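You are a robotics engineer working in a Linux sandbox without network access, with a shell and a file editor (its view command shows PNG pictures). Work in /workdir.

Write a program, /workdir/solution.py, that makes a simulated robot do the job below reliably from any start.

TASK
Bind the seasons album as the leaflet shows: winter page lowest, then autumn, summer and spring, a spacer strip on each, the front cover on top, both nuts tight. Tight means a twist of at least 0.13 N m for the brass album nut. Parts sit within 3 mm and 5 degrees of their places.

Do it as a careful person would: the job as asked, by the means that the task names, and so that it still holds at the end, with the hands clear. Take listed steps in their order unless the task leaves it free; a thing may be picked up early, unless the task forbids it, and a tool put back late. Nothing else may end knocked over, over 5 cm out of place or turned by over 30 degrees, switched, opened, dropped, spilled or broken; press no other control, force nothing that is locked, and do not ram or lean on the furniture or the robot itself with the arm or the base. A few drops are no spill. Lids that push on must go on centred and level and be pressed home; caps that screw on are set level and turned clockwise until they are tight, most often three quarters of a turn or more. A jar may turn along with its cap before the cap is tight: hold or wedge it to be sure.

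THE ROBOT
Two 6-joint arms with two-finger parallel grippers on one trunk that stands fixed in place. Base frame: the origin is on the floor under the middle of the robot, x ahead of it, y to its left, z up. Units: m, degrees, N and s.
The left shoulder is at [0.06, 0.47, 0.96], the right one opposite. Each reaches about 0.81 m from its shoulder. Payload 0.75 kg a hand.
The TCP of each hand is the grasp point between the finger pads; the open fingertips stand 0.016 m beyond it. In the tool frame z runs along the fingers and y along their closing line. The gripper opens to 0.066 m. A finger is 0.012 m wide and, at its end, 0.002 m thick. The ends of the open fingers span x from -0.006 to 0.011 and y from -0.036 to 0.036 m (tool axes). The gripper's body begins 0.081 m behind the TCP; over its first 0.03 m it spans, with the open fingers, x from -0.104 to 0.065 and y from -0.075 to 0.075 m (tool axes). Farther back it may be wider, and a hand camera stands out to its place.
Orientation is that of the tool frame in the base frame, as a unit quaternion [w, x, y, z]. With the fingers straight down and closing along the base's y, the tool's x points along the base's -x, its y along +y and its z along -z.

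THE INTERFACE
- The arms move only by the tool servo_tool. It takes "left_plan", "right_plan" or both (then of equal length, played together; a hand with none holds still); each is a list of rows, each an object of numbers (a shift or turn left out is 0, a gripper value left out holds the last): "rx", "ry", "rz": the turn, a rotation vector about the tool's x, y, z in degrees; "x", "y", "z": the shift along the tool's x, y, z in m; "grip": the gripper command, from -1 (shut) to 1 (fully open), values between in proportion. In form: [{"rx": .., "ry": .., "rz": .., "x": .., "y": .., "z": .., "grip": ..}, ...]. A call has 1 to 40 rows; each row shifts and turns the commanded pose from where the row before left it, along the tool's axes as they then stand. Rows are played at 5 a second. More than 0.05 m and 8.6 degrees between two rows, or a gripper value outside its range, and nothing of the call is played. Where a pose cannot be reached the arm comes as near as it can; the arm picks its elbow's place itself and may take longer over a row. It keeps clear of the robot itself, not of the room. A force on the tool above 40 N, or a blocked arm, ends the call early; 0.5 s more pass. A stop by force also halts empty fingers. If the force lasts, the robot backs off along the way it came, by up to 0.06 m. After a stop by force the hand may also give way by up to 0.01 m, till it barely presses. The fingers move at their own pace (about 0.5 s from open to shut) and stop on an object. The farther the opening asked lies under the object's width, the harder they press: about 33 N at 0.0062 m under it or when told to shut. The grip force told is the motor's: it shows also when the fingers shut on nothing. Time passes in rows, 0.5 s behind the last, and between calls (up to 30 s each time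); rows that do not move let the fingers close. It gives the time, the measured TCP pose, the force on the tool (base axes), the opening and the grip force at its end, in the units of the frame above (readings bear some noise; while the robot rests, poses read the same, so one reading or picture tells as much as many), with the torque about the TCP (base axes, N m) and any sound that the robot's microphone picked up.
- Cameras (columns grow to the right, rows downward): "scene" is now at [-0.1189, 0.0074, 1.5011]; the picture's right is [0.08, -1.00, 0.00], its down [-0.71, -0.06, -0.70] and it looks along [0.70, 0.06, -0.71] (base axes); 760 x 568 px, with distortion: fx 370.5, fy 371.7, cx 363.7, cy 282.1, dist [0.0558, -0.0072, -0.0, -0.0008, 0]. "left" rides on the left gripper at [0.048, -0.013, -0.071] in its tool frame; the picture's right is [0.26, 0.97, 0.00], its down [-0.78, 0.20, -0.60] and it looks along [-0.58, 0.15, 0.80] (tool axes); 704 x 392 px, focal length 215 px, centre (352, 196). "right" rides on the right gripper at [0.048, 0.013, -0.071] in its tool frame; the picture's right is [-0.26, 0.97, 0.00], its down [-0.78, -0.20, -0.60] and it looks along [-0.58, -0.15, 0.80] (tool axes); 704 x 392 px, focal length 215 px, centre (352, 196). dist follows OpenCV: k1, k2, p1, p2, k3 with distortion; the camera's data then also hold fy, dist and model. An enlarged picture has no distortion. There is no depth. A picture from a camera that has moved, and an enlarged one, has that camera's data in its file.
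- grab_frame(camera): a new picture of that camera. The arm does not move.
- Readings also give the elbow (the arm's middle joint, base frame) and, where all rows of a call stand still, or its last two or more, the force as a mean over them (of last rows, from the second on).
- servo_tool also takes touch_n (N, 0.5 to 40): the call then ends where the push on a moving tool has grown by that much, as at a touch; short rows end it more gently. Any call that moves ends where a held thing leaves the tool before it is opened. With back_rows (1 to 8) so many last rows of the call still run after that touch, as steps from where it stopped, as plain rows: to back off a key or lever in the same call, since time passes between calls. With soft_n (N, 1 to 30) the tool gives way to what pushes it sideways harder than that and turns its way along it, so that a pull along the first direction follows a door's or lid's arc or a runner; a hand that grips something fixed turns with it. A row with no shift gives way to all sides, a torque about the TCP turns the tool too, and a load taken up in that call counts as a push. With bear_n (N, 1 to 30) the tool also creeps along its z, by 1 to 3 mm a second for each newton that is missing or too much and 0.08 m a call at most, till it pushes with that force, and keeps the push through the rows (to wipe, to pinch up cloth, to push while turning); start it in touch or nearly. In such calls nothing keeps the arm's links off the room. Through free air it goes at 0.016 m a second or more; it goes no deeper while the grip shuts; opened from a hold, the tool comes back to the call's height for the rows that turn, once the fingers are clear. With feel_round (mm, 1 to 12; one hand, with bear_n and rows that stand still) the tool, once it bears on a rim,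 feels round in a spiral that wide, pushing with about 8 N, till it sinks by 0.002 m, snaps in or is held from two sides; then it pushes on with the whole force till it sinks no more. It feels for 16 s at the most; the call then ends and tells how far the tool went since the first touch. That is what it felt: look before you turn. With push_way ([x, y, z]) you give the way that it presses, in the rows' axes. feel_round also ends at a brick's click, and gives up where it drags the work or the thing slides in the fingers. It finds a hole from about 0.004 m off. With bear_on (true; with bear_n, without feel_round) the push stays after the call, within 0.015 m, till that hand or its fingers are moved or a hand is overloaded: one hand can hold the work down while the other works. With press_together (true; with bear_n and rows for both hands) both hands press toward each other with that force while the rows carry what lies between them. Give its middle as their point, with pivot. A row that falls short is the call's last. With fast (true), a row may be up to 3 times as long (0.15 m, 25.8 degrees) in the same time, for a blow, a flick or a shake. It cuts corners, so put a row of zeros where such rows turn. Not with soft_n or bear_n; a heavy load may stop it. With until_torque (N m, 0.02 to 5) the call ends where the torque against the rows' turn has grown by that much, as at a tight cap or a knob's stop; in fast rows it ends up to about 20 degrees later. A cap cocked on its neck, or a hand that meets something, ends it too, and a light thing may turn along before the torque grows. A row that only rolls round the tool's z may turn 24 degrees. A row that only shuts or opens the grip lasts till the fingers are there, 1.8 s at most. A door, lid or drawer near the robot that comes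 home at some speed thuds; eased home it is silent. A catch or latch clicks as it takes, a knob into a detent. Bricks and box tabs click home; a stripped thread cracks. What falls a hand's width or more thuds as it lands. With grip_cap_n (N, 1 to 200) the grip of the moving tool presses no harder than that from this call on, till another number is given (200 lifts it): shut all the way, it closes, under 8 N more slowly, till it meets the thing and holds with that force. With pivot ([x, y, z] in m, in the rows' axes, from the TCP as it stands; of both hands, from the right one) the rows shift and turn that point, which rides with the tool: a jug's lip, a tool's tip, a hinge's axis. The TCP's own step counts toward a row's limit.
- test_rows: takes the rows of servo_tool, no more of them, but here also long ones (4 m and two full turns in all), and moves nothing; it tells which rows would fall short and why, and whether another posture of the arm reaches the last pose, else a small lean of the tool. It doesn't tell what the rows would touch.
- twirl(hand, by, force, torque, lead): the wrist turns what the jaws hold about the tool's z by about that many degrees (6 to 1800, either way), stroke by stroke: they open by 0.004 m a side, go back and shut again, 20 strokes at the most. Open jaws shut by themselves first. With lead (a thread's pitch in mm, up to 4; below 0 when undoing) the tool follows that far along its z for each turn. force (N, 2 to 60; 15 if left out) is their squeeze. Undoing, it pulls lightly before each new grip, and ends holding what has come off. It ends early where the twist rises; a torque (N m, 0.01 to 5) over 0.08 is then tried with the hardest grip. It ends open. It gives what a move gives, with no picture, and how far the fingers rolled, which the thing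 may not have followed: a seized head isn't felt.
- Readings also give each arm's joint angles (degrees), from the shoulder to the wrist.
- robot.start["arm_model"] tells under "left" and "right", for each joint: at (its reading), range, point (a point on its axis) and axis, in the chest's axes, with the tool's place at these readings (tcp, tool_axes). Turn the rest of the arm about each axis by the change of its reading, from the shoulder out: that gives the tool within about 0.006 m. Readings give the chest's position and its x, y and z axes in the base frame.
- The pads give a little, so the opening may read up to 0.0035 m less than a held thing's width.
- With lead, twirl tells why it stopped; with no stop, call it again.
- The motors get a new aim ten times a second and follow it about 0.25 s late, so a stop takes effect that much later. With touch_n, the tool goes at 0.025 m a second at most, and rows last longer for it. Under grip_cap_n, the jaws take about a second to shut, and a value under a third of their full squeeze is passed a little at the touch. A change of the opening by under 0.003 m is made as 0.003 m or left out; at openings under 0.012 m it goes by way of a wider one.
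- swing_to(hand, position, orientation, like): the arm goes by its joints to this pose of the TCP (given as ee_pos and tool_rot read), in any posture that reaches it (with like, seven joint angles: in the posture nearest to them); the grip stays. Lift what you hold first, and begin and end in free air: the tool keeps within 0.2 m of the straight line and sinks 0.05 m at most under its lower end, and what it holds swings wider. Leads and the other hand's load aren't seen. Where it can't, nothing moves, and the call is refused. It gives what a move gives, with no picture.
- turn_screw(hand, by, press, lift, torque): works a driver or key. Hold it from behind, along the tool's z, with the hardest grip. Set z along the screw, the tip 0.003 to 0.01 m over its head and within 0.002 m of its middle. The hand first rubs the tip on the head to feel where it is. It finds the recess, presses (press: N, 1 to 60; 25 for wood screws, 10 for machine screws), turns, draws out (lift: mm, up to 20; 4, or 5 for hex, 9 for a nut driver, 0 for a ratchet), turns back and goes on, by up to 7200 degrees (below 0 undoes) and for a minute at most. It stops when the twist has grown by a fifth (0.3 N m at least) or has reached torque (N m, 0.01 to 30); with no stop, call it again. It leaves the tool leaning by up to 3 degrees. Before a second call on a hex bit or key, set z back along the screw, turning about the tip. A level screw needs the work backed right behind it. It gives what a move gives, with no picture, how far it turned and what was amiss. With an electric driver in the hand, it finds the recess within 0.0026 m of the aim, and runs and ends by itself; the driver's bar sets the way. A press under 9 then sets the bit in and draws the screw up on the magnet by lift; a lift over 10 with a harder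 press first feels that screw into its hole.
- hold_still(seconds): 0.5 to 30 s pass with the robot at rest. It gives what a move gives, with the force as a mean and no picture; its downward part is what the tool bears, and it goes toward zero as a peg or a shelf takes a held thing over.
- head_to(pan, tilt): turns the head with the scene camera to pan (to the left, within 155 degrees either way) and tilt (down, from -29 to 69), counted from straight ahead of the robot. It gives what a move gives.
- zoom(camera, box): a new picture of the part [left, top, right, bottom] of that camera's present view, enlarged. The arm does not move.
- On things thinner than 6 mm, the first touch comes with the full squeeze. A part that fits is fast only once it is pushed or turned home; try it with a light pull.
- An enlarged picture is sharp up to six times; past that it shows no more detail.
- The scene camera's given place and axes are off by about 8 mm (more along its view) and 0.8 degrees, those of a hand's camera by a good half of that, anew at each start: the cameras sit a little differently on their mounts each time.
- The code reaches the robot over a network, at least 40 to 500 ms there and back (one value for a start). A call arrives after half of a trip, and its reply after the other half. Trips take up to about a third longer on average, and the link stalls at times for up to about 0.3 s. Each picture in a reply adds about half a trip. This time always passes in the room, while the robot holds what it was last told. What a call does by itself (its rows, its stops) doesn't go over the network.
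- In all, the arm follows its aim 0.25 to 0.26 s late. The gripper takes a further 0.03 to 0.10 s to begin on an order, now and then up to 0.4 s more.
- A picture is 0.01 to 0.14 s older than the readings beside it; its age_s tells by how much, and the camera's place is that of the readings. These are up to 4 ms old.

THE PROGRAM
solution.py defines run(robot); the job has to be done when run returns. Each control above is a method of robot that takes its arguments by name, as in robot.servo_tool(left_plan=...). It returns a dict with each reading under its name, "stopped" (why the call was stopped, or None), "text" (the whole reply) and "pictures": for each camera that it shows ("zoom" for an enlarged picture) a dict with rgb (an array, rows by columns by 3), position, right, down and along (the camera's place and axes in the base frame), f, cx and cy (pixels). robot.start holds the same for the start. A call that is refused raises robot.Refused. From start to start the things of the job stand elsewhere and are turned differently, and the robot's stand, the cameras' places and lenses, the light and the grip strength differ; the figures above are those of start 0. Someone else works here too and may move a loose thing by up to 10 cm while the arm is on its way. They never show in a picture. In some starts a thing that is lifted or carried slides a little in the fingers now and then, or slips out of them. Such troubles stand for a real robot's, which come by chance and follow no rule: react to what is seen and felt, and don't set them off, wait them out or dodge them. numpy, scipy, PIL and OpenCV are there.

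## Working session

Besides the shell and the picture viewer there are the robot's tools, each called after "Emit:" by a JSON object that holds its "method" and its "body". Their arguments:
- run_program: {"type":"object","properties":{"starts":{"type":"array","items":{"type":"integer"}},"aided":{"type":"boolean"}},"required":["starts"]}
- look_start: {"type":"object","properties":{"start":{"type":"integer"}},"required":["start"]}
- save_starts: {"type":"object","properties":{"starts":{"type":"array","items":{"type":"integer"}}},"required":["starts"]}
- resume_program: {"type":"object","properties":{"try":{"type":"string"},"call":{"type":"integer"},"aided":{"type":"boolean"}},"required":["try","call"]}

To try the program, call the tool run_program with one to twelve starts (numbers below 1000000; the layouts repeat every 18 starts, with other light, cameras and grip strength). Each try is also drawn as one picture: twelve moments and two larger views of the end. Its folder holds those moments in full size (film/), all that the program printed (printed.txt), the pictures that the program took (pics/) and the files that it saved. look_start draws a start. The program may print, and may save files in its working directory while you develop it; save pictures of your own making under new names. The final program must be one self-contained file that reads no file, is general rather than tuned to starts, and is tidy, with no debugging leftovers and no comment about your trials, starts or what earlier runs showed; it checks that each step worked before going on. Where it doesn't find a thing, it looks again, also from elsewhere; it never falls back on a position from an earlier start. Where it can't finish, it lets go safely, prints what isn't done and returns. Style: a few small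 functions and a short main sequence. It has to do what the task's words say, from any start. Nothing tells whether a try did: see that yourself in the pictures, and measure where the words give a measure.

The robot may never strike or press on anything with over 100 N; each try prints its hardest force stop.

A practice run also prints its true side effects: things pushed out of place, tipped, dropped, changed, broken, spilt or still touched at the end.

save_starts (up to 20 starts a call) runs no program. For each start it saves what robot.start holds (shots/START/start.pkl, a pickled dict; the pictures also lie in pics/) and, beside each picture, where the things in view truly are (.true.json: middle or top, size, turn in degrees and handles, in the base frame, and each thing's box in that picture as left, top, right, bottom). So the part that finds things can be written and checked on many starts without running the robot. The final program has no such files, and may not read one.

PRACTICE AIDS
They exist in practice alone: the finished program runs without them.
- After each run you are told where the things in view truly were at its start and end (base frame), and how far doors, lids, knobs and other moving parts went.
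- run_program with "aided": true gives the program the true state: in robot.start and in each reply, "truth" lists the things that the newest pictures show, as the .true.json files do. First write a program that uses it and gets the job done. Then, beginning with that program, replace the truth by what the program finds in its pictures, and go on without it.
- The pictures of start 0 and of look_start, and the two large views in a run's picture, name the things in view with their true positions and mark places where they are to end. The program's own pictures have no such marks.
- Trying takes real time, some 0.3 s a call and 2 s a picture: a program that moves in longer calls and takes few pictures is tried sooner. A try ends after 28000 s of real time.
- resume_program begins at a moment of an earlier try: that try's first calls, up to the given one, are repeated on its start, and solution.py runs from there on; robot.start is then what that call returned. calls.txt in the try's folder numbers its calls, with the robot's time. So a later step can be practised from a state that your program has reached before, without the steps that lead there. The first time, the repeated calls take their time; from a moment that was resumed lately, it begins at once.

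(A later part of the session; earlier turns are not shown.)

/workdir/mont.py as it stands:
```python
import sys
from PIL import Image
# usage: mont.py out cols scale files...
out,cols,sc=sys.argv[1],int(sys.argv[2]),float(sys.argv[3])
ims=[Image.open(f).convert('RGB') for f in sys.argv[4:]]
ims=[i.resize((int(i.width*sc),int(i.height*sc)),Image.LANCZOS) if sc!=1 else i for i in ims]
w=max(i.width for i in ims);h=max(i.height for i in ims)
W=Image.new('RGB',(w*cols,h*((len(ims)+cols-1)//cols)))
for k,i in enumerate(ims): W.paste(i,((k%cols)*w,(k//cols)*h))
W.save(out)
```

```bash
cd /workdir; d=$(ls -d runs/* | tail -1); cat $d/printed.txt; ls $d/pics/*.png
```

```text
4.1 [0.3911, 0.3002, 1.0786] [-0.01, 0.001, 1.0, 0.005] [0.9, 0.1, 0.5] [27.2, 3.4, 0.0, 82.3, 0.0, 95.6, 27.0] 0.066 None []
7.3 [0.3535, 0.0214, 1.1445] [0.574, 0.688, -0.289, 0.338] [1.0, -0.5, 2.8] [43.4, 4.0, 0.0, 103.1, 100.8, 39.4, 107.6] 0.066 None []
9.6 [0.3531, 0.0211, 1.1423] [-0.173, -0.293, 0.688, -0.641] [0.0, 0.6, 2.1] [43.5, 4.0, 0.0, 103.3, 100.7, 39.1, 19.0] 0.066 None []
11.6 [0.353, 0.0209, 1.1418] [-0.17, -0.29, 0.69, -0.641] [0.2, -0.1, 3.1] [43.6, 4.0, 0.0, 103.4, 100.7, 39.0, 18.4] 0.0 None []
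t: 11.6
left_ee_pos: [0.353, 0.0209, 1.1418]
left_tool_rot: [-0.17, -0.29, 0.69, -0.641]
left_wrist_force: [0.2, -0.1, 3.1]
left_mean force: [0.83, -0.13, 1.87]
left_ft_torque: [0.11, -0.04, 0.12]
left_gripper_width: 0.0
left_gripper_force: 23.9
left_joint angles: [43.6, 4.0, 0.0, 103.4, 100.7, 39.0, 18.4]
left_elbow: [0.118, 0.4149, 1.255]
right_ee_pos: [0.3, -0.4989, 1.0453]
right_tool_rot: [-0.009, -0.003, 1.0, -0.001]
right_wrist_force: [4.3, 0.8, 1.5]
right_mean force: [4.42, 0.84, 1.83]
right_ft_torque: [-0.02, 0.03, -0.08]
right_gripper_width: 0.066
right_gripper_force: 0.1
right_joint angles: [-6.7, -21.5, 0.0, 114.5, -0.2, 88.0, -7.0]
right_elbow: [0.0062, -0.4641, 1.2611]
left joints allow a turn about the tool's z of: [190.0, -150.0]
chest position: [-0.0001, -0.0001, 0.9597]
chest axes: [[1.0, 0.0, 0.0], [0.0, 1.0, 0.0], [0.0, 0.0, 1.0]]
head pan, tilt: [0.0, 40.0] 3.4558963775634766
14.8 [0.4184, 0.1061, 0.8905] [-0.011, -0.001, 1.0, 0.007] [-8.5, 10.4, -0.4] [45.3, 36.4, 0.0, 68.3, 0.4, 76.8, 45.3] 0.0 None []
15.7 [0.4186, 0.1059, 0.8904] [-0.011, -0.001, 1.0, 0.008] [-9.5, 10.7, -0.5] [45.3, 36.5, 0.0, 68.1, 0.3, 77.0, 45.3] 0.0 None []
2.234126329421997
16.6 [0.4187, 0.1057, 0.8905] [-0.01, -0.001, 1.0, 0.008] [-9.8, 9.2, -1.0] [45.3, 36.5, 0.0, 68.1, 0.3, 77.0, 45.3] 0.0 None []
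1.6910319328308105
17.5 [0.4187, 0.1056, 0.8905] [-0.01, -0.001, 1.0, 0.008] [-8.8, 9.3, -0.7] [45.4, 36.5, 0.0, 68.1, 0.3, 77.0, 45.3] 0.0 None []
1.440589427947998
18.4 [0.4185, 0.1054, 0.8906] [-0.01, -0.001, 1.0, 0.008] [-2.4, 4.0, -0.1] [45.4, 36.5, 0.0, 68.0, 0.3, 77.0, 45.3] 0.0 None []
19.3 [0.4187, 0.1044, 0.8902] [-0.01, 0.0, 1.0, 0.007] [2.2, -0.4, 2.0] [45.4, 36.5, 0.0, 68.0, 0.3, 76.8, 45.3] 0.0 None []
20.2 [0.4183, 0.1039, 0.8897] [-0.01, 0.001, 1.0, 0.007] [4.9, -4.7, 2.0] [45.5, 36.6, 0.0, 68.1, 0.3, 76.7, 45.3] 0.0 None []
21.1 [0.4176, 0.1034, 0.8899] [-0.01, 0.001, 1.0, 0.007] [4.5, -3.5, 2.0] [45.6, 36.6, 0.0, 68.1, 0.3, 76.7, 45.3] 0.0 None []
22.1 [0.4159, 0.1031, 0.8878] [-0.011, 0.001, 1.0, 0.008] [7.1, -5.2, 1.6] [45.8, 36.6, 0.0, 68.4, 0.3, 76.5, 45.5] 0.0 None []
23.0 [0.4149, 0.1039, 0.8863] [-0.011, 0.001, 1.0, 0.009] [8.2, -7.4, 0.7] [45.8, 36.6, 0.0, 68.8, 0.3, 76.3, 45.5] 0.0 None []
23.9 [0.4147, 0.1039, 0.8862] [-0.011, 0.001, 1.0, 0.01] [2.5, -1.8, -0.7] [45.8, 36.6, 0.0, 68.8, 0.3, 76.3, 45.5] 0.0 None []
24.8 [0.4144, 0.1042, 0.8863] [-0.012, 0.002, 1.0, 0.01] [0.7, -0.8, -1.2] [45.8, 36.5, 0.0, 68.8, 0.3, 76.4, 45.5] 0.0 None []
25.8 [0.4144, 0.1043, 0.8864] [-0.012, 0.002, 1.0, 0.011] [-0.5, 0.6, -0.5] [45.8, 36.5, 0.0, 68.8, 0.3, 76.5, 45.5] 0.0 None []
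26.7 [0.4141, 0.1045, 0.8865] [-0.013, 0.002, 1.0, 0.01] [-2.8, 3.0, -2.1] [45.8, 36.5, 0.0, 68.8, 0.3, 76.6, 45.5] 0.0 None []
27.6 [0.414, 0.1046, 0.8866] [-0.013, 0.002, 1.0, 0.011] [-5.4, 5.3, -2.6] [45.8, 36.5, 0.0, 68.8, 0.3, 76.7, 45.5] 0.0 None []
28.6 [0.4152, 0.1035, 0.8895] [-0.012, 0.002, 1.0, 0.01] [-9.8, 9.4, -1.2] [45.8, 36.5, 0.0, 68.3, 0.3, 77.0, 45.5] 0.0 None []
runs/004_start2/pics/000_left.png
runs/004_start2/pics/000_right.png
runs/004_start2/pics/000_scene.png
runs/004_start2/pics/002_scene.png
runs/004_start2/pics/003_zoom.png
runs/004_start2/pics/005_scene.png
runs/004_start2/pics/007_zoom.png
runs/004_start2/pics/010_zoom.png
runs/004_start2/pics/012_zoom.png
```

```bash
cd /workdir; d=runs/004_start2/pics; python3 mont.py v/a.png 2 1 $d/003_zoom.png $d/007_zoom.png $d/010_zoom.png $d/012_zoom.png; cat $d/007_zoom.json
```

```text
{"position": [-0.114, -0.0, 1.5095], "right": [-0.0001, -1.0, 0.0], "down": [-0.6431, 0.0001, -0.7658], "along": [0.7658, -0.0001, -0.6431], "f": 1344.8, "cx": 651.6, "cy": 336.9, "age_s": 0.041}
```

View /workdir/v/a.png

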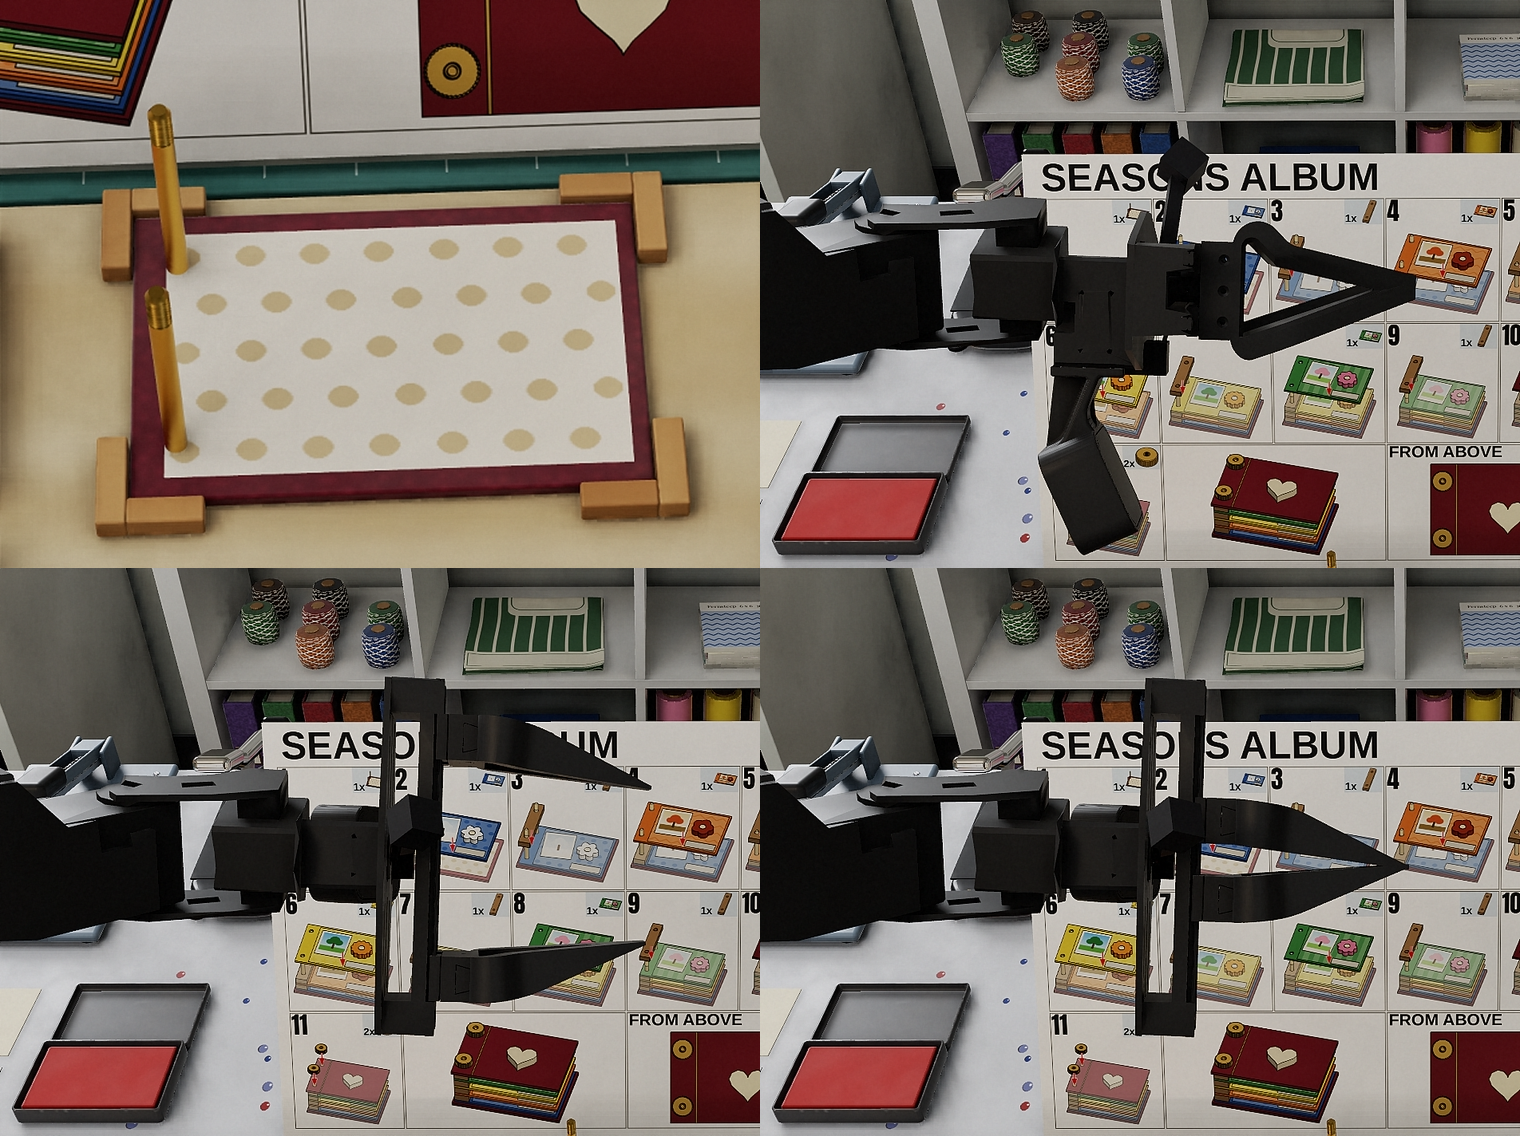

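```bash
cd /workdir; cat > kin.py <<'EOF'
import numpy as np
from scipy.spatial.transform import Rotation as Rot
SIDE={'left':1,'right':-1}
UP=np.hypot(.05955,.3); OFF=np.arctan2(.05955,.3)
def Rz(a): c,s=np.cos(a),np.sin(a); return np.array([[c,-s,0],[s,c,0],[0,0,1.]])
def Ry(a): c,s=np.cos(a),np.sin(a); return np.array([[c,0,s],[0,1.,0],[-s,0,c]])
def pose(R,p):
    T=np.eye(4);T[:3,:3]=R;T[:3,3]=p;return T
def chain(h,q):
    p=np.array([.06,.47*SIDE[h],.96]);R=np.eye(3);P=[];A=[]
    for k,(a,link) in enumerate(zip(q,([0,0,0],[.05955,0,.3],[0,0,0],[0,0,.3],[0,0,0],[0,0,.2]))):
        y=k in(1,2,4)
        P.append(p);A.append(R[:,1 if y else 2]);R=R@(Ry(a) if y else Rz(a));p=p+R@link
    return pose(R,p),np.array(P),np.array(A)
def fk(h,q): return chain(h,q)[0]
def jac(h,q):
    T,P,A=chain(h,q); return np.r_[np.cross(A,T[:3,3]-P).T,A.T]
def ik(h,T):
    w=T[:3,3]-.2*T[:3,2]-[.06,.47*SIDE[h],.96]
    a=np.arctan2(w[1],w[0]);r=np.linalg.norm(w)
    cb=(r*r-UP*UP-.09)/(2*UP*.3)
    if cb>1: return None
    b=np.arccos(cb)
    q2=np.arctan2(np.hypot(w[0],w[1]),w[2])-np.arctan2(.3*np.sin(b),UP+.3*np.cos(b))-OFF
    M=(Rz(a)@Ry(q2+b+OFF)).T@T[:3,:3]
    return np.array([a,q2,b+OFF,np.arctan2(M[1,2],M[0,2]),np.arccos(np.clip(M[2,2],-1,1)),np.arctan2(M[2,1],-M[2,0])])
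def readq(r,h):
    j=np.radians(r[h+'_joint angles'])[[0,1,3,4,5,6]]; s=-SIDE[h]
    return j*[s,1,1,s,1,s]
def readT(r,h):
    w,x,y,z=r[h+'_tool_rot']; return pose(Rot.from_quat([x,y,z,w]).as_matrix(),r[h+'_ee_pos'])
def quat(R):
    q=Rot.from_matrix(R[:3,:3]).as_quat(); return [float(v) for v in (q[3],q[0],q[1],q[2])]
def row(A,B):
    D=np.linalg.inv(A)@B
    return dict(zip(('x','y','z','rx','ry','rz'),map(float,np.r_[D[:3,3],Rot.from_matrix(D[:3,:3]).as_rotvec(degrees=True)])))
def tool(az,lean):
    """az: way that the hand points to"""
    return Rz(np.radians(az))@Ry(np.radians(180-lean))
EOF
cat > body.py <<'EOF'
import pickle,time
np.set_printoptions(precision=2,suppress=True,linewidth=200)
def run(robot):
    log=[]
    T={'left':pose(tool(-40,20),[0.44,0.12,0.87]),'right':pose(tool(0,0),[0.36,-0.2,0.87])}
    u={h:ik(h,T[h]) for h in T}
    for h in T:
        r=robot.swing_to(hand=h,position=list(T[h][:3,3]),orientation=quat(T[h]))
    def rec(r):
        log.append(({h:u[h].copy() for h in u},{k:v for k,v in r.items() if k not in('pictures','text')},time.time()))
    rec(r)
    for step in [0]+[.3]*6+[-.3]*12+[.3]*8+[3,0,-3,0]:
        plans={}
        for h in T:
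            n=u[h]+np.radians(step)*np.array([1,-1,1.5,2,2,2])
            plans[h+'_plan']=[row(fk(h,u[h]),fk(h,(n+u[h])/2)),row(fk(h,(n+u[h])/2),fk(h,n))];u[h]=n
        rec(robot.servo_tool(**plans))
    pickle.dump(log,open('log.pkl','wb'))
EOF
cat kin.py body.py > solution.py
```

```text
(no output)
```

Emit:
{"method": "run_program", "body": {"starts": [1,3,12]}}

```text
start 1: the program ran to its end; ended at 38 s after 33 calls; force stops 0; side effects: none; picture: runs/005_start1/film.png
truly, at the start (base frame, m): winter page middle [0.394, 0.335, 0.763], turned -90.0 degrees; spacer strip middle [0.506, -0.135, 0.753], turned -90.0 degrees; autumn page middle [0.506, 0.17, 0.763], turned -90.0 degrees; spacer strip middle [0.506, -0.19, 0.753], turned -90.0 degrees; summer page middle [0.506, 0.335, 0.763], turned -90.0 degrees; spacer strip middle [0.506, -0.245, 0.753], turned -90.0 degrees; spring page middle [0.394, -0.17, 0.763], turned -90.0 degrees; spacer strip middle [0.506, -0.3, 0.753], turned -90.0 degrees; album front cover middle [0.394, 0.17, 0.764], turned -90.0 degrees; brass album nut middle [0.404, -0.29, 0.754], turned -90.0 degrees; brass album nut middle [0.404, -0.35, 0.754], turned -90.0 degrees; ink pad middle [0.67, 0.42, 0.748], turned -90.0 degrees; album board middle [0.446, 0.0, 0.748], turned -90.0 degrees; album back cover middle [0.506, 0.0, 0.782], turned -90.0 degrees; note card middle [0.617, 0.57, 0.741], turned -90.0 degrees; album leaflet middle [0.674, 0.06, 0.876], turned -90.0 degrees
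truly, at the end (base frame, m): winter page middle [0.394, 0.335, 0.763], turned -90.0 degrees; spacer strip middle [0.506, -0.135, 0.753], turned -90.0 degrees; autumn page middle [0.506, 0.17, 0.763], turned -90.0 degrees; spacer strip middle [0.506, -0.19, 0.753], turned -90.0 degrees; summer page middle [0.506, 0.335, 0.763], turned -90.0 degrees; spacer strip middle [0.506, -0.245, 0.753], turned -90.0 degrees; spring page middle [0.394, -0.17, 0.763], turned -90.0 degrees; spacer strip middle [0.506, -0.3, 0.753], turned -90.0 degrees; album front cover middle [0.394, 0.17, 0.764], turned -90.0 degrees; brass album nut middle [0.404, -0.29, 0.754], turned -90.0 degrees; brass album nut middle [0.404, -0.35, 0.754], turned -90.0 degrees; album board middle [0.446, 0.0, 0.748], turned -90.0 degrees; album back cover middle [0.506, 0.0, 0.782], turned -90.0 degrees; album leaflet middle [0.674, 0.06, 0.876], turned -90.0 degrees; craft mat middle [0.67, 0.02, 0.741], turned -90.0 degrees; word stamp middle [0.62, -0.23, 0.777], turned -90.0 degrees

start 3: the program ran to its end; ended at 38 s after 33 calls; force stops 0; side effects: none; picture: runs/005_start3/film.png
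truly, at the start (base frame, m): winter page middle [0.394, 0.285, 0.763], turned -90.0 degrees; spacer strip middle [0.506, -0.185, 0.753], turned -90.0 degrees; autumn page middle [0.506, 0.12, 0.763], turned -90.0 degrees; spacer strip middle [0.506, -0.24, 0.753], turned -90.0 degrees; summer page middle [0.506, 0.285, 0.763], turned -90.0 degrees; spacer strip middle [0.506, -0.295, 0.753], turned -90.0 degrees; spring page middle [0.394, -0.22, 0.763], turned -90.0 degrees; spacer strip middle [0.506, -0.35, 0.753], turned -90.0 degrees; album front cover middle [0.394, 0.12, 0.764], turned -90.0 degrees; brass album nut middle [0.404, -0.34, 0.754], turned -90.0 degrees; brass album nut middle [0.404, -0.4, 0.754], turned -90.0 degrees; album board middle [0.446, -0.05, 0.748], turned -90.0 degrees; album back cover middle [0.506, -0.05, 0.782], turned -90.0 degrees; album leaflet middle [0.674, 0.01, 0.876], turned -90.0 degrees; ink pad middle [0.67, 0.37, 0.748], turned -90.0 degrees; word stamp middle [0.62, -0.28, 0.777], turned -90.0 degrees
truly, at the end (base frame, m): winter page middle [0.394, 0.285, 0.763], turned -90.0 degrees; spacer strip middle [0.506, -0.185, 0.753], turned -90.0 degrees; autumn page middle [0.506, 0.12, 0.763], turned -90.0 degrees; spacer strip middle [0.506, -0.24, 0.753], turned -90.0 degrees; summer page middle [0.506, 0.285, 0.763], turned -90.0 degrees; spacer strip middle [0.506, -0.295, 0.753], turned -90.0 degrees; spring page middle [0.394, -0.22, 0.763], turned -90.0 degrees; spacer strip middle [0.506, -0.35, 0.753], turned -90.0 degrees; album front cover middle [0.394, 0.12, 0.764], turned -90.0 degrees; brass album nut middle [0.404, -0.34, 0.754], turned -90.0 degrees; brass album nut middle [0.404, -0.4,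 0.754], turned -90.0 degrees; album board middle [0.446, -0.05, 0.748], turned -90.0 degrees; album back cover middle [0.506, -0.05, 0.782], turned -90.0 degrees; album leaflet middle [0.674, 0.01, 0.876], turned -90.0 degrees; word stamp middle [0.62, -0.28, 0.777], turned -90.0 degrees; craft mat middle [0.67, -0.03, 0.741], turned -90.0 degrees

start 12: the program ran to its end; ended at 45 s after 33 calls; force stops 0; side effects: none; picture: runs/005_start12/film.png
truly, at the start (base frame, m): winter page middle [0.394, 0.385, 0.763], turned -90.0 degrees; spacer strip middle [0.506, -0.085, 0.753], turned -90.0 degrees; autumn page middle [0.506, 0.22, 0.763], turned -90.0 degrees; spacer strip middle [0.506, -0.14, 0.753], turned -90.0 degrees; summer page middle [0.506, 0.385, 0.763], turned -90.0 degrees; spacer strip middle [0.506, -0.195, 0.753], turned -90.0 degrees; spring page middle [0.394, -0.12, 0.763], turned -90.0 degrees; spacer strip middle [0.506, -0.25, 0.753], turned -90.0 degrees; album front cover middle [0.394, 0.22, 0.764], turned -90.0 degrees; brass album nut middle [0.406, -0.229, 0.754], turned -26.0 degrees; brass album nut middle [0.404, -0.3, 0.754], turned -90.0 degrees; album board middle [0.446, 0.05, 0.748], turned -90.0 degrees; album back cover middle [0.506, 0.05, 0.782], turned -90.0 degrees; album leaflet middle [0.674, 0.11, 0.876], turned -90.0 degrees; word stamp middle [0.62, -0.18, 0.777], turned -90.0 degrees; craft mat middle [0.67, 0.07, 0.741], turned -90.0 degrees
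truly, at the end (base frame, m): winter page middle [0.394, 0.385, 0.763], turned -90.0 degrees; spacer strip middle [0.506, -0.085, 0.753], turned -90.0 degrees; autumn page middle [0.506, 0.22, 0.763], turned -90.0 degrees; spacer strip middle [0.506, -0.14, 0.753], turned -90.0 degrees; summer page middle [0.506, 0.385, 0.763], turned -90.0 degrees; spacer strip middle [0.506, -0.195, 0.753], turned -90.0 degrees; spring page middle [0.394, -0.12, 0.763], turned -90.0 degrees; spacer strip middle [0.506, -0.25, 0.753], turned -90.0 degrees; album front cover middle [0.394, 0.22, 0.764], turned -90.0 degrees; brass album nut middle [0.406, -0.229, 0.754], turned -26.0 degrees; brass album nut middle [0.404, -0.3, 0.754], turned -90.0 degrees; album board middle [0.446, 0.05, 0.748], turned -90.0 degrees; album back cover middle [0.506, 0.05, 0.782], turned -90.0 degrees; album leaflet middle [0.674, 0.11, 0.876], turned -90.0 degrees; craft mat middle [0.67, 0.07, 0.741], turned -90.0 degrees; word stamp middle [0.62, -0.18, 0.777], turned -90.0 degrees
```

```bash
cd /workdir; ls runs runs/005*; cat > an1.py <<'EOF'
import pickle,sys,glob
from kin import *
np.set_printoptions(precision=2,suppress=True,linewidth=200)
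f=sys.argv[1];h=sys.argv[2]
log=pickle.load(open(f,'rb'))
print(log[-1][2]-log[0][2], log[-1][1]['t']-log[0][1]['t'])
for u,r,t in log:
    q=ik(h,readT(r,h)); tau=jac(h,q).T@np.r_[r[h+'_wrist_force'],r[h+'_ft_torque']]
    print(np.degrees(u[h]-log[0][0][h])[0].round(1),np.degrees(u[h]-readq(r,h)),np.degrees(q-readq(r,h)),tau)
EOF
python3 an1.py runs/005*/log.pkl left
```

```text
runs:
002_start2
003_start2
004_start2
005_start1
005_start12
005_start3

runs/005_start1:
calls.txt
film
film.png
log.pkl
pics
printed.txt
solution.py

runs/005_start12:
calls.txt
film
film.png
log.pkl
pics
printed.txt
solution.py

runs/005_start3:
calls.txt
film
film.png
log.pkl
pics
printed.txt
solution.py
67.3904640674591 34.6Traceback (most recent call last):
  File "/workdir/an1.py", line 8, in <module>
    q=ik(h,readT(r,h)); tau=jac(h,q).T@np.r_[r[h+'_wrist_force'],r[h+'_ft_torque']]
           ~~~~~^^^^^
  File "/workdir/kin.py", line 31, in readT
    w,x,y,z=r[h+'_tool_rot']; return pose(Rot.from_quat([x,y,z,w]).as_matrix(),r[h+'_ee_pos'])
            ~^^^^^^^^^^^^^^^
KeyError: 'runs/005_start12/log.pkl_tool_rot'
```

```bash
cd /workdir; python3 an1.py runs/005_start1/log.pkl left;  python3 an1.py runs/005_start3/log.pkl right
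```

```text
67.3904640674591 34.6
0.0 [-0.05 -0.54 -0.24  0.19 -0.18 -0.06] [-0.02 -0.05 -0.04 -0.13  0.07  0.02] [-0.12 -2.06 -1.87 -0.02 -0.52 -0.05]
0.0 [-0.05 -0.54 -0.24  0.29 -0.18 -0.06] [-0.02 -0.06  0.01 -0.03  0.02  0.02] [-0.14 -1.56 -1.47 -0.04 -0.44 -0.06]
0.3 [ 0.25 -0.84 -0.29 -0.11  0.22  0.44] [-0.02 -0.01  0.03 -0.05  0.09 -0.02] [-0.15 -1.01 -1.34 -0.17 -0.61 -0.11]
0.6 [ 0.25 -1.14 -0.14  0.19  0.02 -0.06] [ 0.03 -0.06  0.13 -0.04 -0.13 -0.02] [ 0.23 -0.87 -2.08 -0.07 -1.12 -0.12]
0.9 [ 0.15 -1.44 -0.09  0.49  0.12 -0.16] [-0.03 -0.05  0.08 -0.06 -0.09 -0.01] [ 0.04 -0.1  -2.71 -0.16 -1.76 -0.15]
1.2 [ 0.15 -1.74 -0.04  0.19  0.02 -0.26] [ 0.02 -0.   -0.04 -0.02  0.07 -0.09] [-0.12  0.01 -3.16 -0.05 -2.1  -0.05]
1.5 [ 0.25 -1.74 -0.29  0.19  0.32 -0.06] [-0.01 -0.03  0.12  0.09 -0.14 -0.1 ] [-0.13  0.21 -2.99 -0.1  -2.04 -0.1 ]
1.8 [ 0.25 -1.84 -0.04 -0.01  0.12  0.54] [-0.01 -0.05  0.02  0.02  0.03 -0.01] [-0.23  0.72 -2.7  -0.12 -2.03 -0.09]
1.5 [-0.05 -1.54 -0.49 -0.01 -0.28 -0.16] [ 0.   -0.07  0.05 -0.   -0.09 -0.08] [-0.17  1.15  0.4  -0.01 -0.02  0.01]
1.2 [-0.35 -1.24 -0.94 -0.11  0.02 -0.26] [-0.08 -0.05 -0.09  0.1   0.05 -0.02] [-0.02  0.41  0.31  0.18  0.15  0.16]
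0.9 [-0.35 -0.84 -0.89 -0.01 -0.18 -0.36] [-0.05 -0.02  0.03  0.13  0.03 -0.16] [0.23 1.44 3.05 0.17 1.54 0.13]
0.6 [-0.05 -0.54 -0.74 -0.41 -0.48  0.14] [ 0.03 -0.03  0.02 -0.2  -0.01  0.18] [-0.12  0.81  2.96  0.06  1.72  0.12]
0.3 [-0.25 -0.44 -0.99 -0.11 -0.08 -0.56] [-0.01 -0.09  0.02  0.03  0.06 -0.09] [-0.4   0.21  2.73  0.02  1.74  0.13]
0.0 [-0.35 -0.54 -0.94 -0.11 -0.38 -0.26] [-0.04 -0.07  0.1   0.04 -0.15 -0.15] [0.54 0.23 2.86 0.27 1.85 0.14]
-0.3 [-0.15 -0.54 -0.89 -0.11 -0.18  0.14] [-0.03 -0.03  0.04  0.16 -0.02 -0.14] [-0.11 -0.13  2.11  0.03  1.46  0.03]
-0.6 [-0.35 -0.54 -0.74  0.09 -0.38 -0.46] [-0.05 -0.    0.03  0.02  0.07 -0.12] [0.23 0.38 2.82 0.12 1.79 0.07]
-0.9 [-0.35 -0.44 -0.99 -0.11 -0.18 -0.36] [-0.06 -0.02  0.04  0.    0.   -0.12] [-0.01  0.26  2.97  0.19  1.84  0.16]
-1.2 [-0.25 -0.54 -0.84 -0.31 -0.48 -0.16] [-0.03 -0.07  0.04  0.04 -0.06 -0.04] [0.35 0.82 3.32 0.26 1.91 0.16]
-1.5 [-0.35 -0.54 -0.89 -0.01 -0.48 -0.26] [ 0.   -0.1   0.05  0.07 -0.11 -0.05] [0.68 0.77 3.12 0.32 1.87 0.13]
-1.8 [-0.25 -0.74 -0.64 -0.01 -0.38 -0.16] [-0.03 -0.09  0.1   0.15 -0.1  -0.13] [ 0.08 -0.02  1.64  0.08  1.1   0.04]
-1.5 [ 0.05 -1.04 -0.19  0.09 -0.28  0.14] [ 0.02 -0.05  0.02 -0.14 -0.05  0.06] [ 0.13 -0.15 -0.09 -0.08 -0.09 -0.07]
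-1.2 [ 0.25 -1.34  0.16  0.39 -0.18  0.14] [ 0.03 -0.11  0.12  0.07 -0.04 -0.22] [-0.39 -0.74 -2.35 -0.26 -1.38 -0.11]
-0.9 [ 0.15 -1.64  0.01  0.19  0.02  0.04] [-0.01 -0.04  0.02  0.04  0.02 -0.15] [-0.11 -0.24 -2.57 -0.05 -1.58 -0.  ]
-0.6 [ 0.25 -1.94 -0.14  0.09  0.02  0.04] [-0.05 -0.05 -0.07  0.09  0.14 -0.16] [ 0.22 -0.16 -2.96 -0.13 -1.91 -0.16]
-0.3 [ 0.25 -1.94 -0.09  0.49  0.02 -0.06] [ 0.05 -0.1   0.14 -0.04 -0.21  0.09] [-0.24  0.76 -2.79 -0.24 -1.98 -0.14]
0.0 [ 0.15 -1.94  0.06  0.69 -0.08 -0.26] [-0.01 -0.11  0.1   0.05 -0.12 -0.01] [-0.4   0.46 -2.75 -0.26 -1.94 -0.12]
0.3 [ 0.25 -1.74 -0.19  0.09  0.02 -0.06] [ 0.01 -0.03  0.07 -0.02  0.05  0.04] [-0.62  0.56 -2.27 -0.26 -1.66 -0.11]
0.6 [ 0.25 -1.84 -0.14  0.19  0.02  0.34] [-0.04 -0.1   0.06  0.08 -0.09 -0.18] [-0.68  0.16 -2.92 -0.26 -1.96 -0.11]
3.6 [ 0.15 -1.84 -0.04  0.29  0.32  0.54] [ 0.04 -0.13  0.12 -0.09 -0.12  0.02] [-0.57  0.02 -3.04 -0.22 -2.08 -0.11]
3.6 [ 0.15 -1.74 -0.24 -0.01  0.02  0.34] [ 0.04 -0.07  0.01 -0.02 -0.   -0.02] [-0.29  1.06 -1.37 -0.23 -1.31 -0.15]
0.6 [ 0.05 -0.44 -1.04 -0.51 -0.38  0.04] [ 0.01 -0.06 -0.02  0.11 -0.04 -0.2 ] [0.3  1.32 3.6  0.18 1.99 0.15]
0.6 [ 0.05 -0.44 -0.94 -0.41 -0.28  0.14] [ 0.03 -0.02  0.01 -0.01 -0.11 -0.05] [-0.02  0.62  2.96  0.11  1.79  0.14]
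65.91568660736084 34.7
0.0 [-0.31 -0.13 -0.3  -0.    0.13 -0.21] [ 0.07  0.03 -0.04 -0.02  0.03  0.06] [-0.03 -1.07 -1.    0.12 -0.15  0.14]
0.0 [-0.31 -0.23 -0.4  -0.    0.23 -0.21] [ 0.07 -0.04 -0.07 -0.02  0.03  0.06] [ 0.07 -1.35 -1.03  0.21 -0.02  0.14]
0.3 [-0.01 -0.53 -0.15 -0.    0.13  0.29] [ 0.02  0.05 -0.06  0.   -0.05  0.05] [-0.08 -1.09 -1.22 -0.22 -0.39 -0.17]
0.6 [ 0.29 -0.83 -0.2  -0.2   0.23  0.59] [ 0.04 -0.02  0.06  0.01 -0.02  0.03] [ 0.04 -0.72 -1.87 -0.16 -1.03 -0.14]
0.9 [ 0.39 -1.13 -0.15 -0.    0.23  0.49] [-0.02  0.01 -0.   -0.13  0.07  0.03] [-0.14 -0.12 -1.81 -0.21 -1.25 -0.12]
1.2 [ 0.29 -1.43 -0.1  -0.2   0.33  0.19] [ 0.03 -0.   -0.01 -0.06  0.08  0.03] [-0.11 -0.21 -2.49 -0.09 -1.65 -0.03]
1.5 [ 0.39 -1.43 -0.35 -0.    0.43  0.29] [ 0.04 -0.01  0.02  0.03  0.06 -0.05] [-0.28 -0.04 -2.56 -0.24 -1.62 -0.11]
1.8 [ 0.39 -1.43 -0.3  -0.    0.43  0.39] [-0.02 -0.06  0.05  0.02  0.    0.07] [-0.38  0.04 -2.3  -0.22 -1.65 -0.05]
1.5 [ 0.09 -1.13 -0.75 -0.1  -0.17 -0.21] [-0.01 -0.08  0.09 -0.05 -0.02  0.04] [-0.09  0.87  1.39  0.06  0.58  0.09]
1.2 [-0.21 -0.83 -0.9  -0.1  -0.07 -0.11] [-0.03 -0.07  0.06 -0.03  0.04  0.1 ] [0.07 1.02 1.88 0.11 0.9  0.05]
0.9 [-0.41 -0.53 -0.75 -0.   -0.17 -0.31] [ 0.02 -0.07  0.08 -0.09 -0.03  0.04] [0.35 0.26 2.19 0.29 1.42 0.1 ]
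0.6 [-0.21 -0.43 -0.8  -0.2   0.13 -0.01] [ 0.    0.03 -0.05  0.02  0.05 -0.11] [0.1  0.15 1.37 0.19 0.93 0.1 ]
0.3 [-0.41 -0.53 -0.75 -0.1  -0.07 -0.31] [ 0.03 -0.01 -0.11 -0.03  0.15  0.05] [ 0.67 -0.24  0.95  0.46  0.84  0.12]
0.0 [-0.41 -0.53 -0.8  -0.1  -0.17 -0.31] [-0.04  0.04 -0.13  0.01  0.05  0.12] [0.45 0.39 2.16 0.33 1.35 0.09]
-0.3 [-0.11 -0.53 -0.75 -0.2  -0.07  0.09] [ 0.02 -0.05 -0.09  0.07  0.09  0.01] [0.42 0.23 2.38 0.22 1.59 0.07]
-0.6 [-0.31 -0.53 -0.7  -0.3  -0.07  0.09] [-0.02 -0.    0.05 -0.05 -0.07  0.12] [ 0.48 -0.08  1.43  0.34  1.06  0.09]
-0.9 [-0.31 -0.43 -0.85 -0.2   0.13 -0.11] [-0.01 -0.06  0.06  0.05 -0.04  0.1 ] [-0.08 -0.2   1.73  0.16  1.32  0.1 ]
-1.2 [-0.41 -0.53 -0.7  -0.2  -0.17 -0.31] [ 0.01  0.03 -0.09 -0.08  0.13  0.03] [ 0.57 -0.1   1.31  0.41  1.01  0.13]
-1.5 [-0.31 -0.53 -0.75 -0.3   0.13 -0.21] [-0.02 -0.    0.05 -0.06 -0.    0.12] [-0.06 -0.26  0.93  0.16  0.8   0.13]
-1.8 [-0.31 -0.63 -0.7  -0.5  -0.07 -0.21] [ 0.04 -0.07  0.01 -0.17  0.07  0.2 ] [ 0.29 -0.58  1.02  0.29  0.99  0.12]
-1.5 [-0.01 -0.93 -0.35  0.1   0.33  0.09] [ 0.03 -0.04 -0.03 -0.1   0.02  0.07] [ 0.49 -0.49 -1.51 -0.02 -0.89 -0.14]
-1.2 [ 0.19 -1.23 -0.2   0.1   0.23  0.29] [ 0.02 -0.1   0.09 -0.13 -0.08  0.25] [-0.14 -0.19 -1.52 -0.13 -1.05 -0.01]
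-0.9 [ 0.29 -1.53 -0.15  0.1   0.33  0.09] [ 0.05 -0.07  0.   -0.06  0.1  -0.01] [-0.08  0.09 -2.42 -0.17 -1.73 -0.04]
-0.6 [ 0.39 -1.63 -0.2  -0.    0.33  0.29] [-0.05 -0.   -0.01  0.03  0.11  0.06] [ 0.02  0.44 -2.56 -0.16 -1.97 -0.13]
-0.3 [ 0.39 -1.83 -0.05 -0.    0.23  0.19] [ 0.07 -0.01 -0.05 -0.14  0.01  0.23] [-0.59 -0.12 -2.57 -0.44 -1.76 -0.13]
0.0 [ 0.29 -1.73 -0.1   0.2   0.33  0.09] [ 0.03 -0.08  0.02 -0.09  0.01  0.21] [-0.36  0.37 -2.43 -0.33 -1.85 -0.14]
0.3 [ 0.29 -1.53 -0.45  0.2   0.43  0.09] [-0.01 -0.12  0.11 -0.04 -0.09  0.1 ] [ 0.11  0.03 -2.78 -0.15 -1.84 -0.15]
0.6 [ 0.19 -1.63 -0.1   0.2   0.03 -0.01] [-0.05  0.02  0.01 -0.09 -0.04  0.05] [-0.21  0.24 -2.46 -0.26 -1.84 -0.1 ]
3.6 [ 0.39 -1.43 -0.2   0.2   0.33  0.29] [ 0.04 -0.02 -0.03 -0.11  0.03  0.04] [-0.27  0.09 -2.44 -0.16 -1.75 -0.11]
3.6 [ 0.39 -1.43 -0.3   0.1   0.13  0.19] [ 0.05 -0.01 -0.11 -0.09  0.03  0.12] [-0.21  0.19 -2.26 -0.13 -1.75 -0.1 ]
0.6 [-0.31 -0.33 -0.7  -0.1  -0.57 -0.51] [ 0.04 -0.06  0.07 -0.16 -0.09  0.25] [0.39 0.19 2.46 0.33 1.66 0.13]
0.6 [-0.31 -0.53 -0.5  -0.   -0.57 -0.51] [-0.07 -0.03 -0.04 -0.07 -0.    0.03] [-0.25  0.17  2.27  0.05  1.5   0.14]
```

```bash
cd /workdir; python3 -c "
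import pickle,time
from kin import *
np.set_printoptions(precision=2,suppress=True,linewidth=200)
for s in (1,3,12):
    log=pickle.load(open(f'runs/005_start{s}/log.pkl','rb'))
    print(time.strftime('%H:%M:%S',time.gmtime(log[0][2])),time.strftime('%H:%M:%S',time.gmtime(log[-1][2])))
for s,h in ((1,'left'),(12,'right')):
  log=pickle.load(open(f'runs/005_start{s}/log.pkl','rb'))
  for u,r,t in log:
    e=np.array(r[h+'_elbow'])-[.06,.47*SIDE[h],.96]
    q=ik(h,readT(r,h))
    print(np.degrees([u[h][0],u[h][1]]), np.degrees([u[h][0]-np.arctan2(e[1],e[0]), u[h][1]-np.arctan2(np.hypot(e[0],e[1]),e[2])+OFF]), np.degrees(u[h]-q), r[h+'_wrist_force'], r[h+'_ft_torque'])
"
```

```text
09:49:32 09:50:39
09:49:36 09:50:42
09:49:37 09:50:55
[-43.05  26.16] [-0.04 -0.49] [-0.03 -0.49 -0.2   0.31 -0.25 -0.08] [1.4, -1.8, 3.9] [0.15, 0.08, 0.07]
[-43.05  26.16] [-0.04 -0.49] [-0.03 -0.48 -0.25  0.31 -0.2  -0.08] [1.1, -1.6, 2.9] [0.11, 0.05, 0.08]
[-42.75  25.86] [ 0.08 -0.91] [ 0.27 -0.83 -0.32 -0.06  0.12  0.46] [1.5, -2.0, 1.4] [-0.1, 0.02, 0.09]
[-42.45  25.56] [ 0.17 -1.12] [ 0.22 -1.08 -0.27  0.22  0.15 -0.04] [4.2, -3.4, 0.5] [-0.12, 0.02, 0.09]
[-42.15  25.26] [ 0.24 -1.49] [ 0.18 -1.39 -0.17  0.54  0.2  -0.15] [6.9, -6.3, -1.9] [-0.16, 0.04, 0.11]
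[-41.85  24.96] [ 0.11 -1.8 ] [ 0.13 -1.74 -0.    0.21 -0.05 -0.17] [8.2, -7.5, -2.6] [-0.11, -0.02, 0.03]
[-41.55  24.66] [ 0.16 -1.7 ] [ 0.26 -1.71 -0.41  0.09  0.46  0.04] [8.0, -7.4, -3.0] [-0.11, -0.01, 0.08]
[-41.25  24.36] [ 0.28 -1.77] [ 0.26 -1.79 -0.06 -0.04  0.09  0.55] [8.0, -7.5, -4.1] [-0.13, -0.01, 0.06]
[-41.55  24.66] [-0.02 -1.47] [-0.05 -1.47 -0.54 -0.01 -0.19 -0.08] [0.7, -1.1, -2.4] [0.13, 0.03, 0.02]
[-41.85  24.96] [-0.32 -1.17] [-0.27 -1.19 -0.85 -0.21 -0.03 -0.24] [0.1, 0.2, -0.6] [0.15, 0.01, -0.13]
[-42.15  25.26] [-0.21 -0.87] [-0.3  -0.82 -0.92 -0.15 -0.21 -0.2 ] [-5.3, 5.5, -1.3] [0.07, -0.06, -0.11]
[-42.45  25.56] [-0.09 -0.55] [-0.08 -0.51 -0.76 -0.22 -0.47 -0.04] [-6.5, 5.7, 0.3] [0.11, 0.02, -0.1]
[-42.75  25.86] [-0.19 -0.36] [-0.24 -0.35 -1.01 -0.14 -0.14 -0.47] [-7.2, 5.7, 1.6] [0.13, 0.02, -0.11]
[-43.05  26.16] [-0.18 -0.59] [-0.31 -0.47 -1.04 -0.15 -0.23 -0.11] [-6.2, 7.4, 1.7] [0.14, 0.05, -0.12]
[-43.35  26.46] [-0.06 -0.66] [-0.12 -0.51 -0.93 -0.28 -0.16  0.28] [-5.8, 5.1, 2.0] [0.15, 0.04, 0.0]
[-43.65  26.76] [-0.39 -0.64] [-0.3  -0.54 -0.77  0.07 -0.46 -0.34] [-6.3, 6.7, 1.3] [0.12, 0.09, -0.06]
[-43.95  27.06] [-0.37 -0.43] [-0.29 -0.42 -1.03 -0.12 -0.19 -0.24] [-7.2, 7.2, 1.5] [0.11, -0.05, -0.13]
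[-44.25  27.36] [-0.28 -0.6 ] [-0.22 -0.47 -0.88 -0.35 -0.43 -0.12] [-6.7, 7.8, 0.4] [0.07, -0.03, -0.14]
[-44.55  27.66] [-0.41 -0.49] [-0.35 -0.44 -0.94 -0.08 -0.38 -0.21] [-5.7, 7.7, 0.6] [0.17, 0.07, -0.11]
[-44.85  27.96] [-0.28 -0.71] [-0.22 -0.65 -0.74 -0.16 -0.28 -0.03] [-4.1, 4.4, 1.3] [0.09, 0.04, -0.03]
[-44.55  27.66] [ 0.02 -1.01] [ 0.03 -0.99 -0.21  0.22 -0.23  0.08] [0.0, 0.2, 0.1] [-0.13, -0.02, 0.05]
[-44.25  27.36] [ 0.09 -1.19] [ 0.22 -1.23  0.04  0.31 -0.14  0.36] [4.2, -5.4, -0.1] [-0.17, -0.01, 0.08]
[-43.95  27.06] [ 0.22 -1.61] [ 0.16 -1.6  -0.01  0.15  0.    0.19] [6.2, -6.3, -1.3] [-0.03, 0.01, -0.01]
[-43.65  26.76] [ 0.31 -1.81] [ 0.3  -1.89 -0.07 -0.   -0.12  0.2 ] [7.5, -7.0, -2.0] [-0.14, -0.01, 0.14]
[-43.35  26.46] [ 0.45 -1.95] [ 0.2  -1.84 -0.23  0.53  0.23 -0.15] [8.1, -8.6, -3.9] [-0.08, 0.08, 0.11]
[-43.05  26.16] [ 0.28 -1.9 ] [ 0.16 -1.83 -0.04  0.63  0.04 -0.26] [7.3, -8.1, -3.3] [-0.14, 0.03, 0.09]
[-42.75  25.86] [ 0.31 -1.79] [ 0.24 -1.71 -0.26  0.1  -0.03 -0.1 ] [5.9, -7.3, -3.2] [-0.09, -0.01, 0.09]
[-42.45  25.56] [ 0.19 -1.74] [ 0.29 -1.74 -0.2   0.11  0.11  0.52] [6.9, -8.3, -2.7] [-0.07, -0.01, 0.1]
[-39.45  22.56] [ 0.06 -1.67] [ 0.11 -1.71 -0.16  0.38  0.44  0.52] [7.4, -7.3, -2.7] [-0.18, 0.0, 0.08]
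[-39.45  22.56] [ 0.06 -1.67] [ 0.11 -1.67 -0.25  0.01  0.02  0.36] [4.9, -4.8, -4.1] [-0.13, -0.01, 0.13]
[-42.45  25.56] [ 0.11 -0.31] [ 0.04 -0.38 -1.02 -0.62 -0.34  0.24] [-6.7, 7.1, -0.5] [0.12, 0.02, -0.13]
[-42.45  25.56] [-0.07 -0.57] [ 0.02 -0.42 -0.95 -0.4  -0.18  0.19] [-6.6, 6.1, 0.8] [0.15, 0.03, -0.11]
[41.99 17.77] [-0.41 -1.61] [-0.41 -1.69  0.31  0.   -0.48 -0.52] [7.5, 6.9, -2.2] [-0.06, 0.07, -0.17]
[41.99 17.77] [-0.41 -1.61] [-0.39 -1.63  0.18  0.   -0.42 -0.51] [5.7, 6.9, -2.0] [-0.08, 0.12, -0.12]
[42.29 17.47] [-0.09 -1.62] [-0.04 -1.56 -0.16  0.05  0.25  0.32] [7.0, 6.1, -2.5] [0.04, -0.11, 0.1]
[42.59 17.17] [ 0.26 -1.61] [ 0.23 -1.64 -0.06  0.09  0.33  0.27] [8.0, 5.3, -3.0] [0.05, -0.09, 0.14]
[42.89 16.87] [ 0.2  -1.66] [ 0.25 -1.6  -0.11  0.23  0.02  0.03] [4.1, 2.8, -2.4] [0.04, -0.1, 0.17]
[43.19 16.57] [ 0.36 -1.85] [ 0.38 -1.79  0.22  0.17 -0.1   0.23] [6.9, 5.1, -3.8] [0.05, -0.11, 0.14]
[43.49 16.27] [ 0.67 -1.6 ] [ 0.49 -1.57  0.01  0.09  0.23  0.52] [8.2, 5.1, -2.5] [0.05, -0.16, 0.16]
[43.79 15.97] [ 0.44 -1.57] [ 0.48 -1.51 -0.03  0.19 -0.07  0.26] [4.2, 2.3, -2.5] [0.02, -0.06, 0.17]
[43.49 16.27] [ 0.14 -1.27] [ 0.04 -1.18 -0.51  0.02 -0.09 -0.58] [1.6, 2.0, -2.3] [0.06, 0.03, -0.12]
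[43.19 16.57] [-0.16 -0.97] [-0.24 -0.87 -0.89 -0.18  0.02 -0.33] [-2.9, -2.1, -1.5] [-0.03, 0.12, -0.11]
[42.89 16.87] [-0.46 -0.67] [-0.34 -0.61 -1.18 -0.1   0.19 -0.38] [-3.4, -2.0, -0.8] [-0.03, 0.1, -0.22]
[42.59 17.17] [-0.76 -0.37] [-0.59 -0.3  -1.13  0.14 -0.01 -0.8 ] [-7.2, -5.8, 0.8] [-0.01, 0.09, -0.12]
[42.29 17.47] [-0.19 -0.23] [-0.38 -0.24 -1.18 -0.26  0.03 -0.2 ] [-7.9, -5.4, 1.3] [-0.04, 0.14, -0.16]
[41.99 17.77] [-0.34 -0.41] [-0.45 -0.44 -0.9  -0.12 -0.12 -0.5 ] [-7.9, -5.6, 1.5] [-0.01, 0.12, -0.16]
[41.69 18.07] [-0.61 -0.37] [-0.51 -0.33 -1.08  0.02 -0.13 -0.57] [-7.8, -4.5, 2.2] [-0.04, 0.07, -0.15]
[41.39 18.37] [-0.21 -0.3 ] [-0.14 -0.35 -0.99 -0.34 -0.03  0.06] [-7.6, -4.8, 1.6] [-0.02, 0.1, -0.04]
[41.09 18.67] [-0.56 -0.51] [-0.49 -0.47 -0.76 -0.02 -0.35 -0.52] [-7.5, -3.8, 0.9] [-0.04, 0.14, -0.15]
[40.79 18.97] [-0.55 -0.47] [-0.53 -0.33 -0.95  0.08 -0.18 -0.45] [-6.3, -5.2, 0.5] [-0.05, 0.09, -0.14]
[40.49 19.27] [-0.39 -0.5 ] [-0.51 -0.39 -0.92  0.   -0.36 -0.45] [-7.7, -5.4, 0.9] [-0.02, 0.13, -0.16]
[40.19 19.57] [-0.46 -0.35] [-0.34 -0.22 -1.33 -0.14  0.17 -0.18] [-5.4, -4.4, 1.2] [-0.01, 0.12, -0.03]
[40.49 19.27] [-0.16 -0.65] [-0.02 -0.51 -0.79  0.02  0.23  0.37] [-2.5, -2.5, 0.6] [0.02, -0.12, 0.04]
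[40.79 18.97] [ 0.14 -0.95] [ 0.26 -0.92 -0.23  0.4   0.23  0.16] [4.5, 2.4, 0.2] [0.0, -0.11, 0.13]
[41.09 18.67] [ 0.44 -1.25] [ 0.27 -1.2  -0.26  0.16  0.08  0.14] [5.8, 4.3, -1.1] [0.03, -0.1, 0.16]
[41.39 18.37] [ 0.24 -1.48] [ 0.31 -1.44 -0.33  0.15  0.35  0.12] [8.8, 5.7, -2.8] [0.0, -0.02, 0.16]
[41.69 18.07] [ 0.3 -1.4] [ 0.42 -1.42 -0.28  0.02  0.5   0.47] [8.1, 5.4, -3.4] [0.03, -0.11, 0.12]
[41.99 17.77] [ 0.34 -1.41] [ 0.24 -1.47 -0.16  0.11  0.01  0.07] [8.0, 6.2, -3.1] [-0.05, -0.03, 0.12]
[42.29 17.47] [ 0.27 -1.51] [ 0.32 -1.44 -0.24  0.06  0.21  0.34] [8.3, 5.2, -3.6] [0.01, -0.12, 0.18]
[42.59 17.17] [ 0.21 -1.59] [ 0.31 -1.54 -0.09  0.    0.33  0.51] [7.9, 5.6, -3.6] [0.01, -0.14, 0.16]
[45.59 14.17] [ 0.65 -1.27] [ 0.49 -1.26 -0.14  0.37  0.1   0.58] [6.6, 4.9, -2.7] [0.06, -0.13, 0.15]
[45.59 14.17] [ 0.65 -1.27] [ 0.46 -1.2  -0.23  0.36  0.15  0.45] [6.6, 5.6, -3.3] [0.05, -0.15, 0.13]
[42.59 17.17] [-0.21 -0.36] [-0.12 -0.21 -0.86 -0.3  -0.15  0.01] [-7.0, -4.9, 0.3] [-0.01, 0.12, -0.15]
[42.59 17.17] [-0.21 -0.36] [-0.1  -0.31 -0.73 -0.3  -0.18  0.03] [-7.1, -5.4, -0.1] [-0.06, 0.14, -0.16]
```

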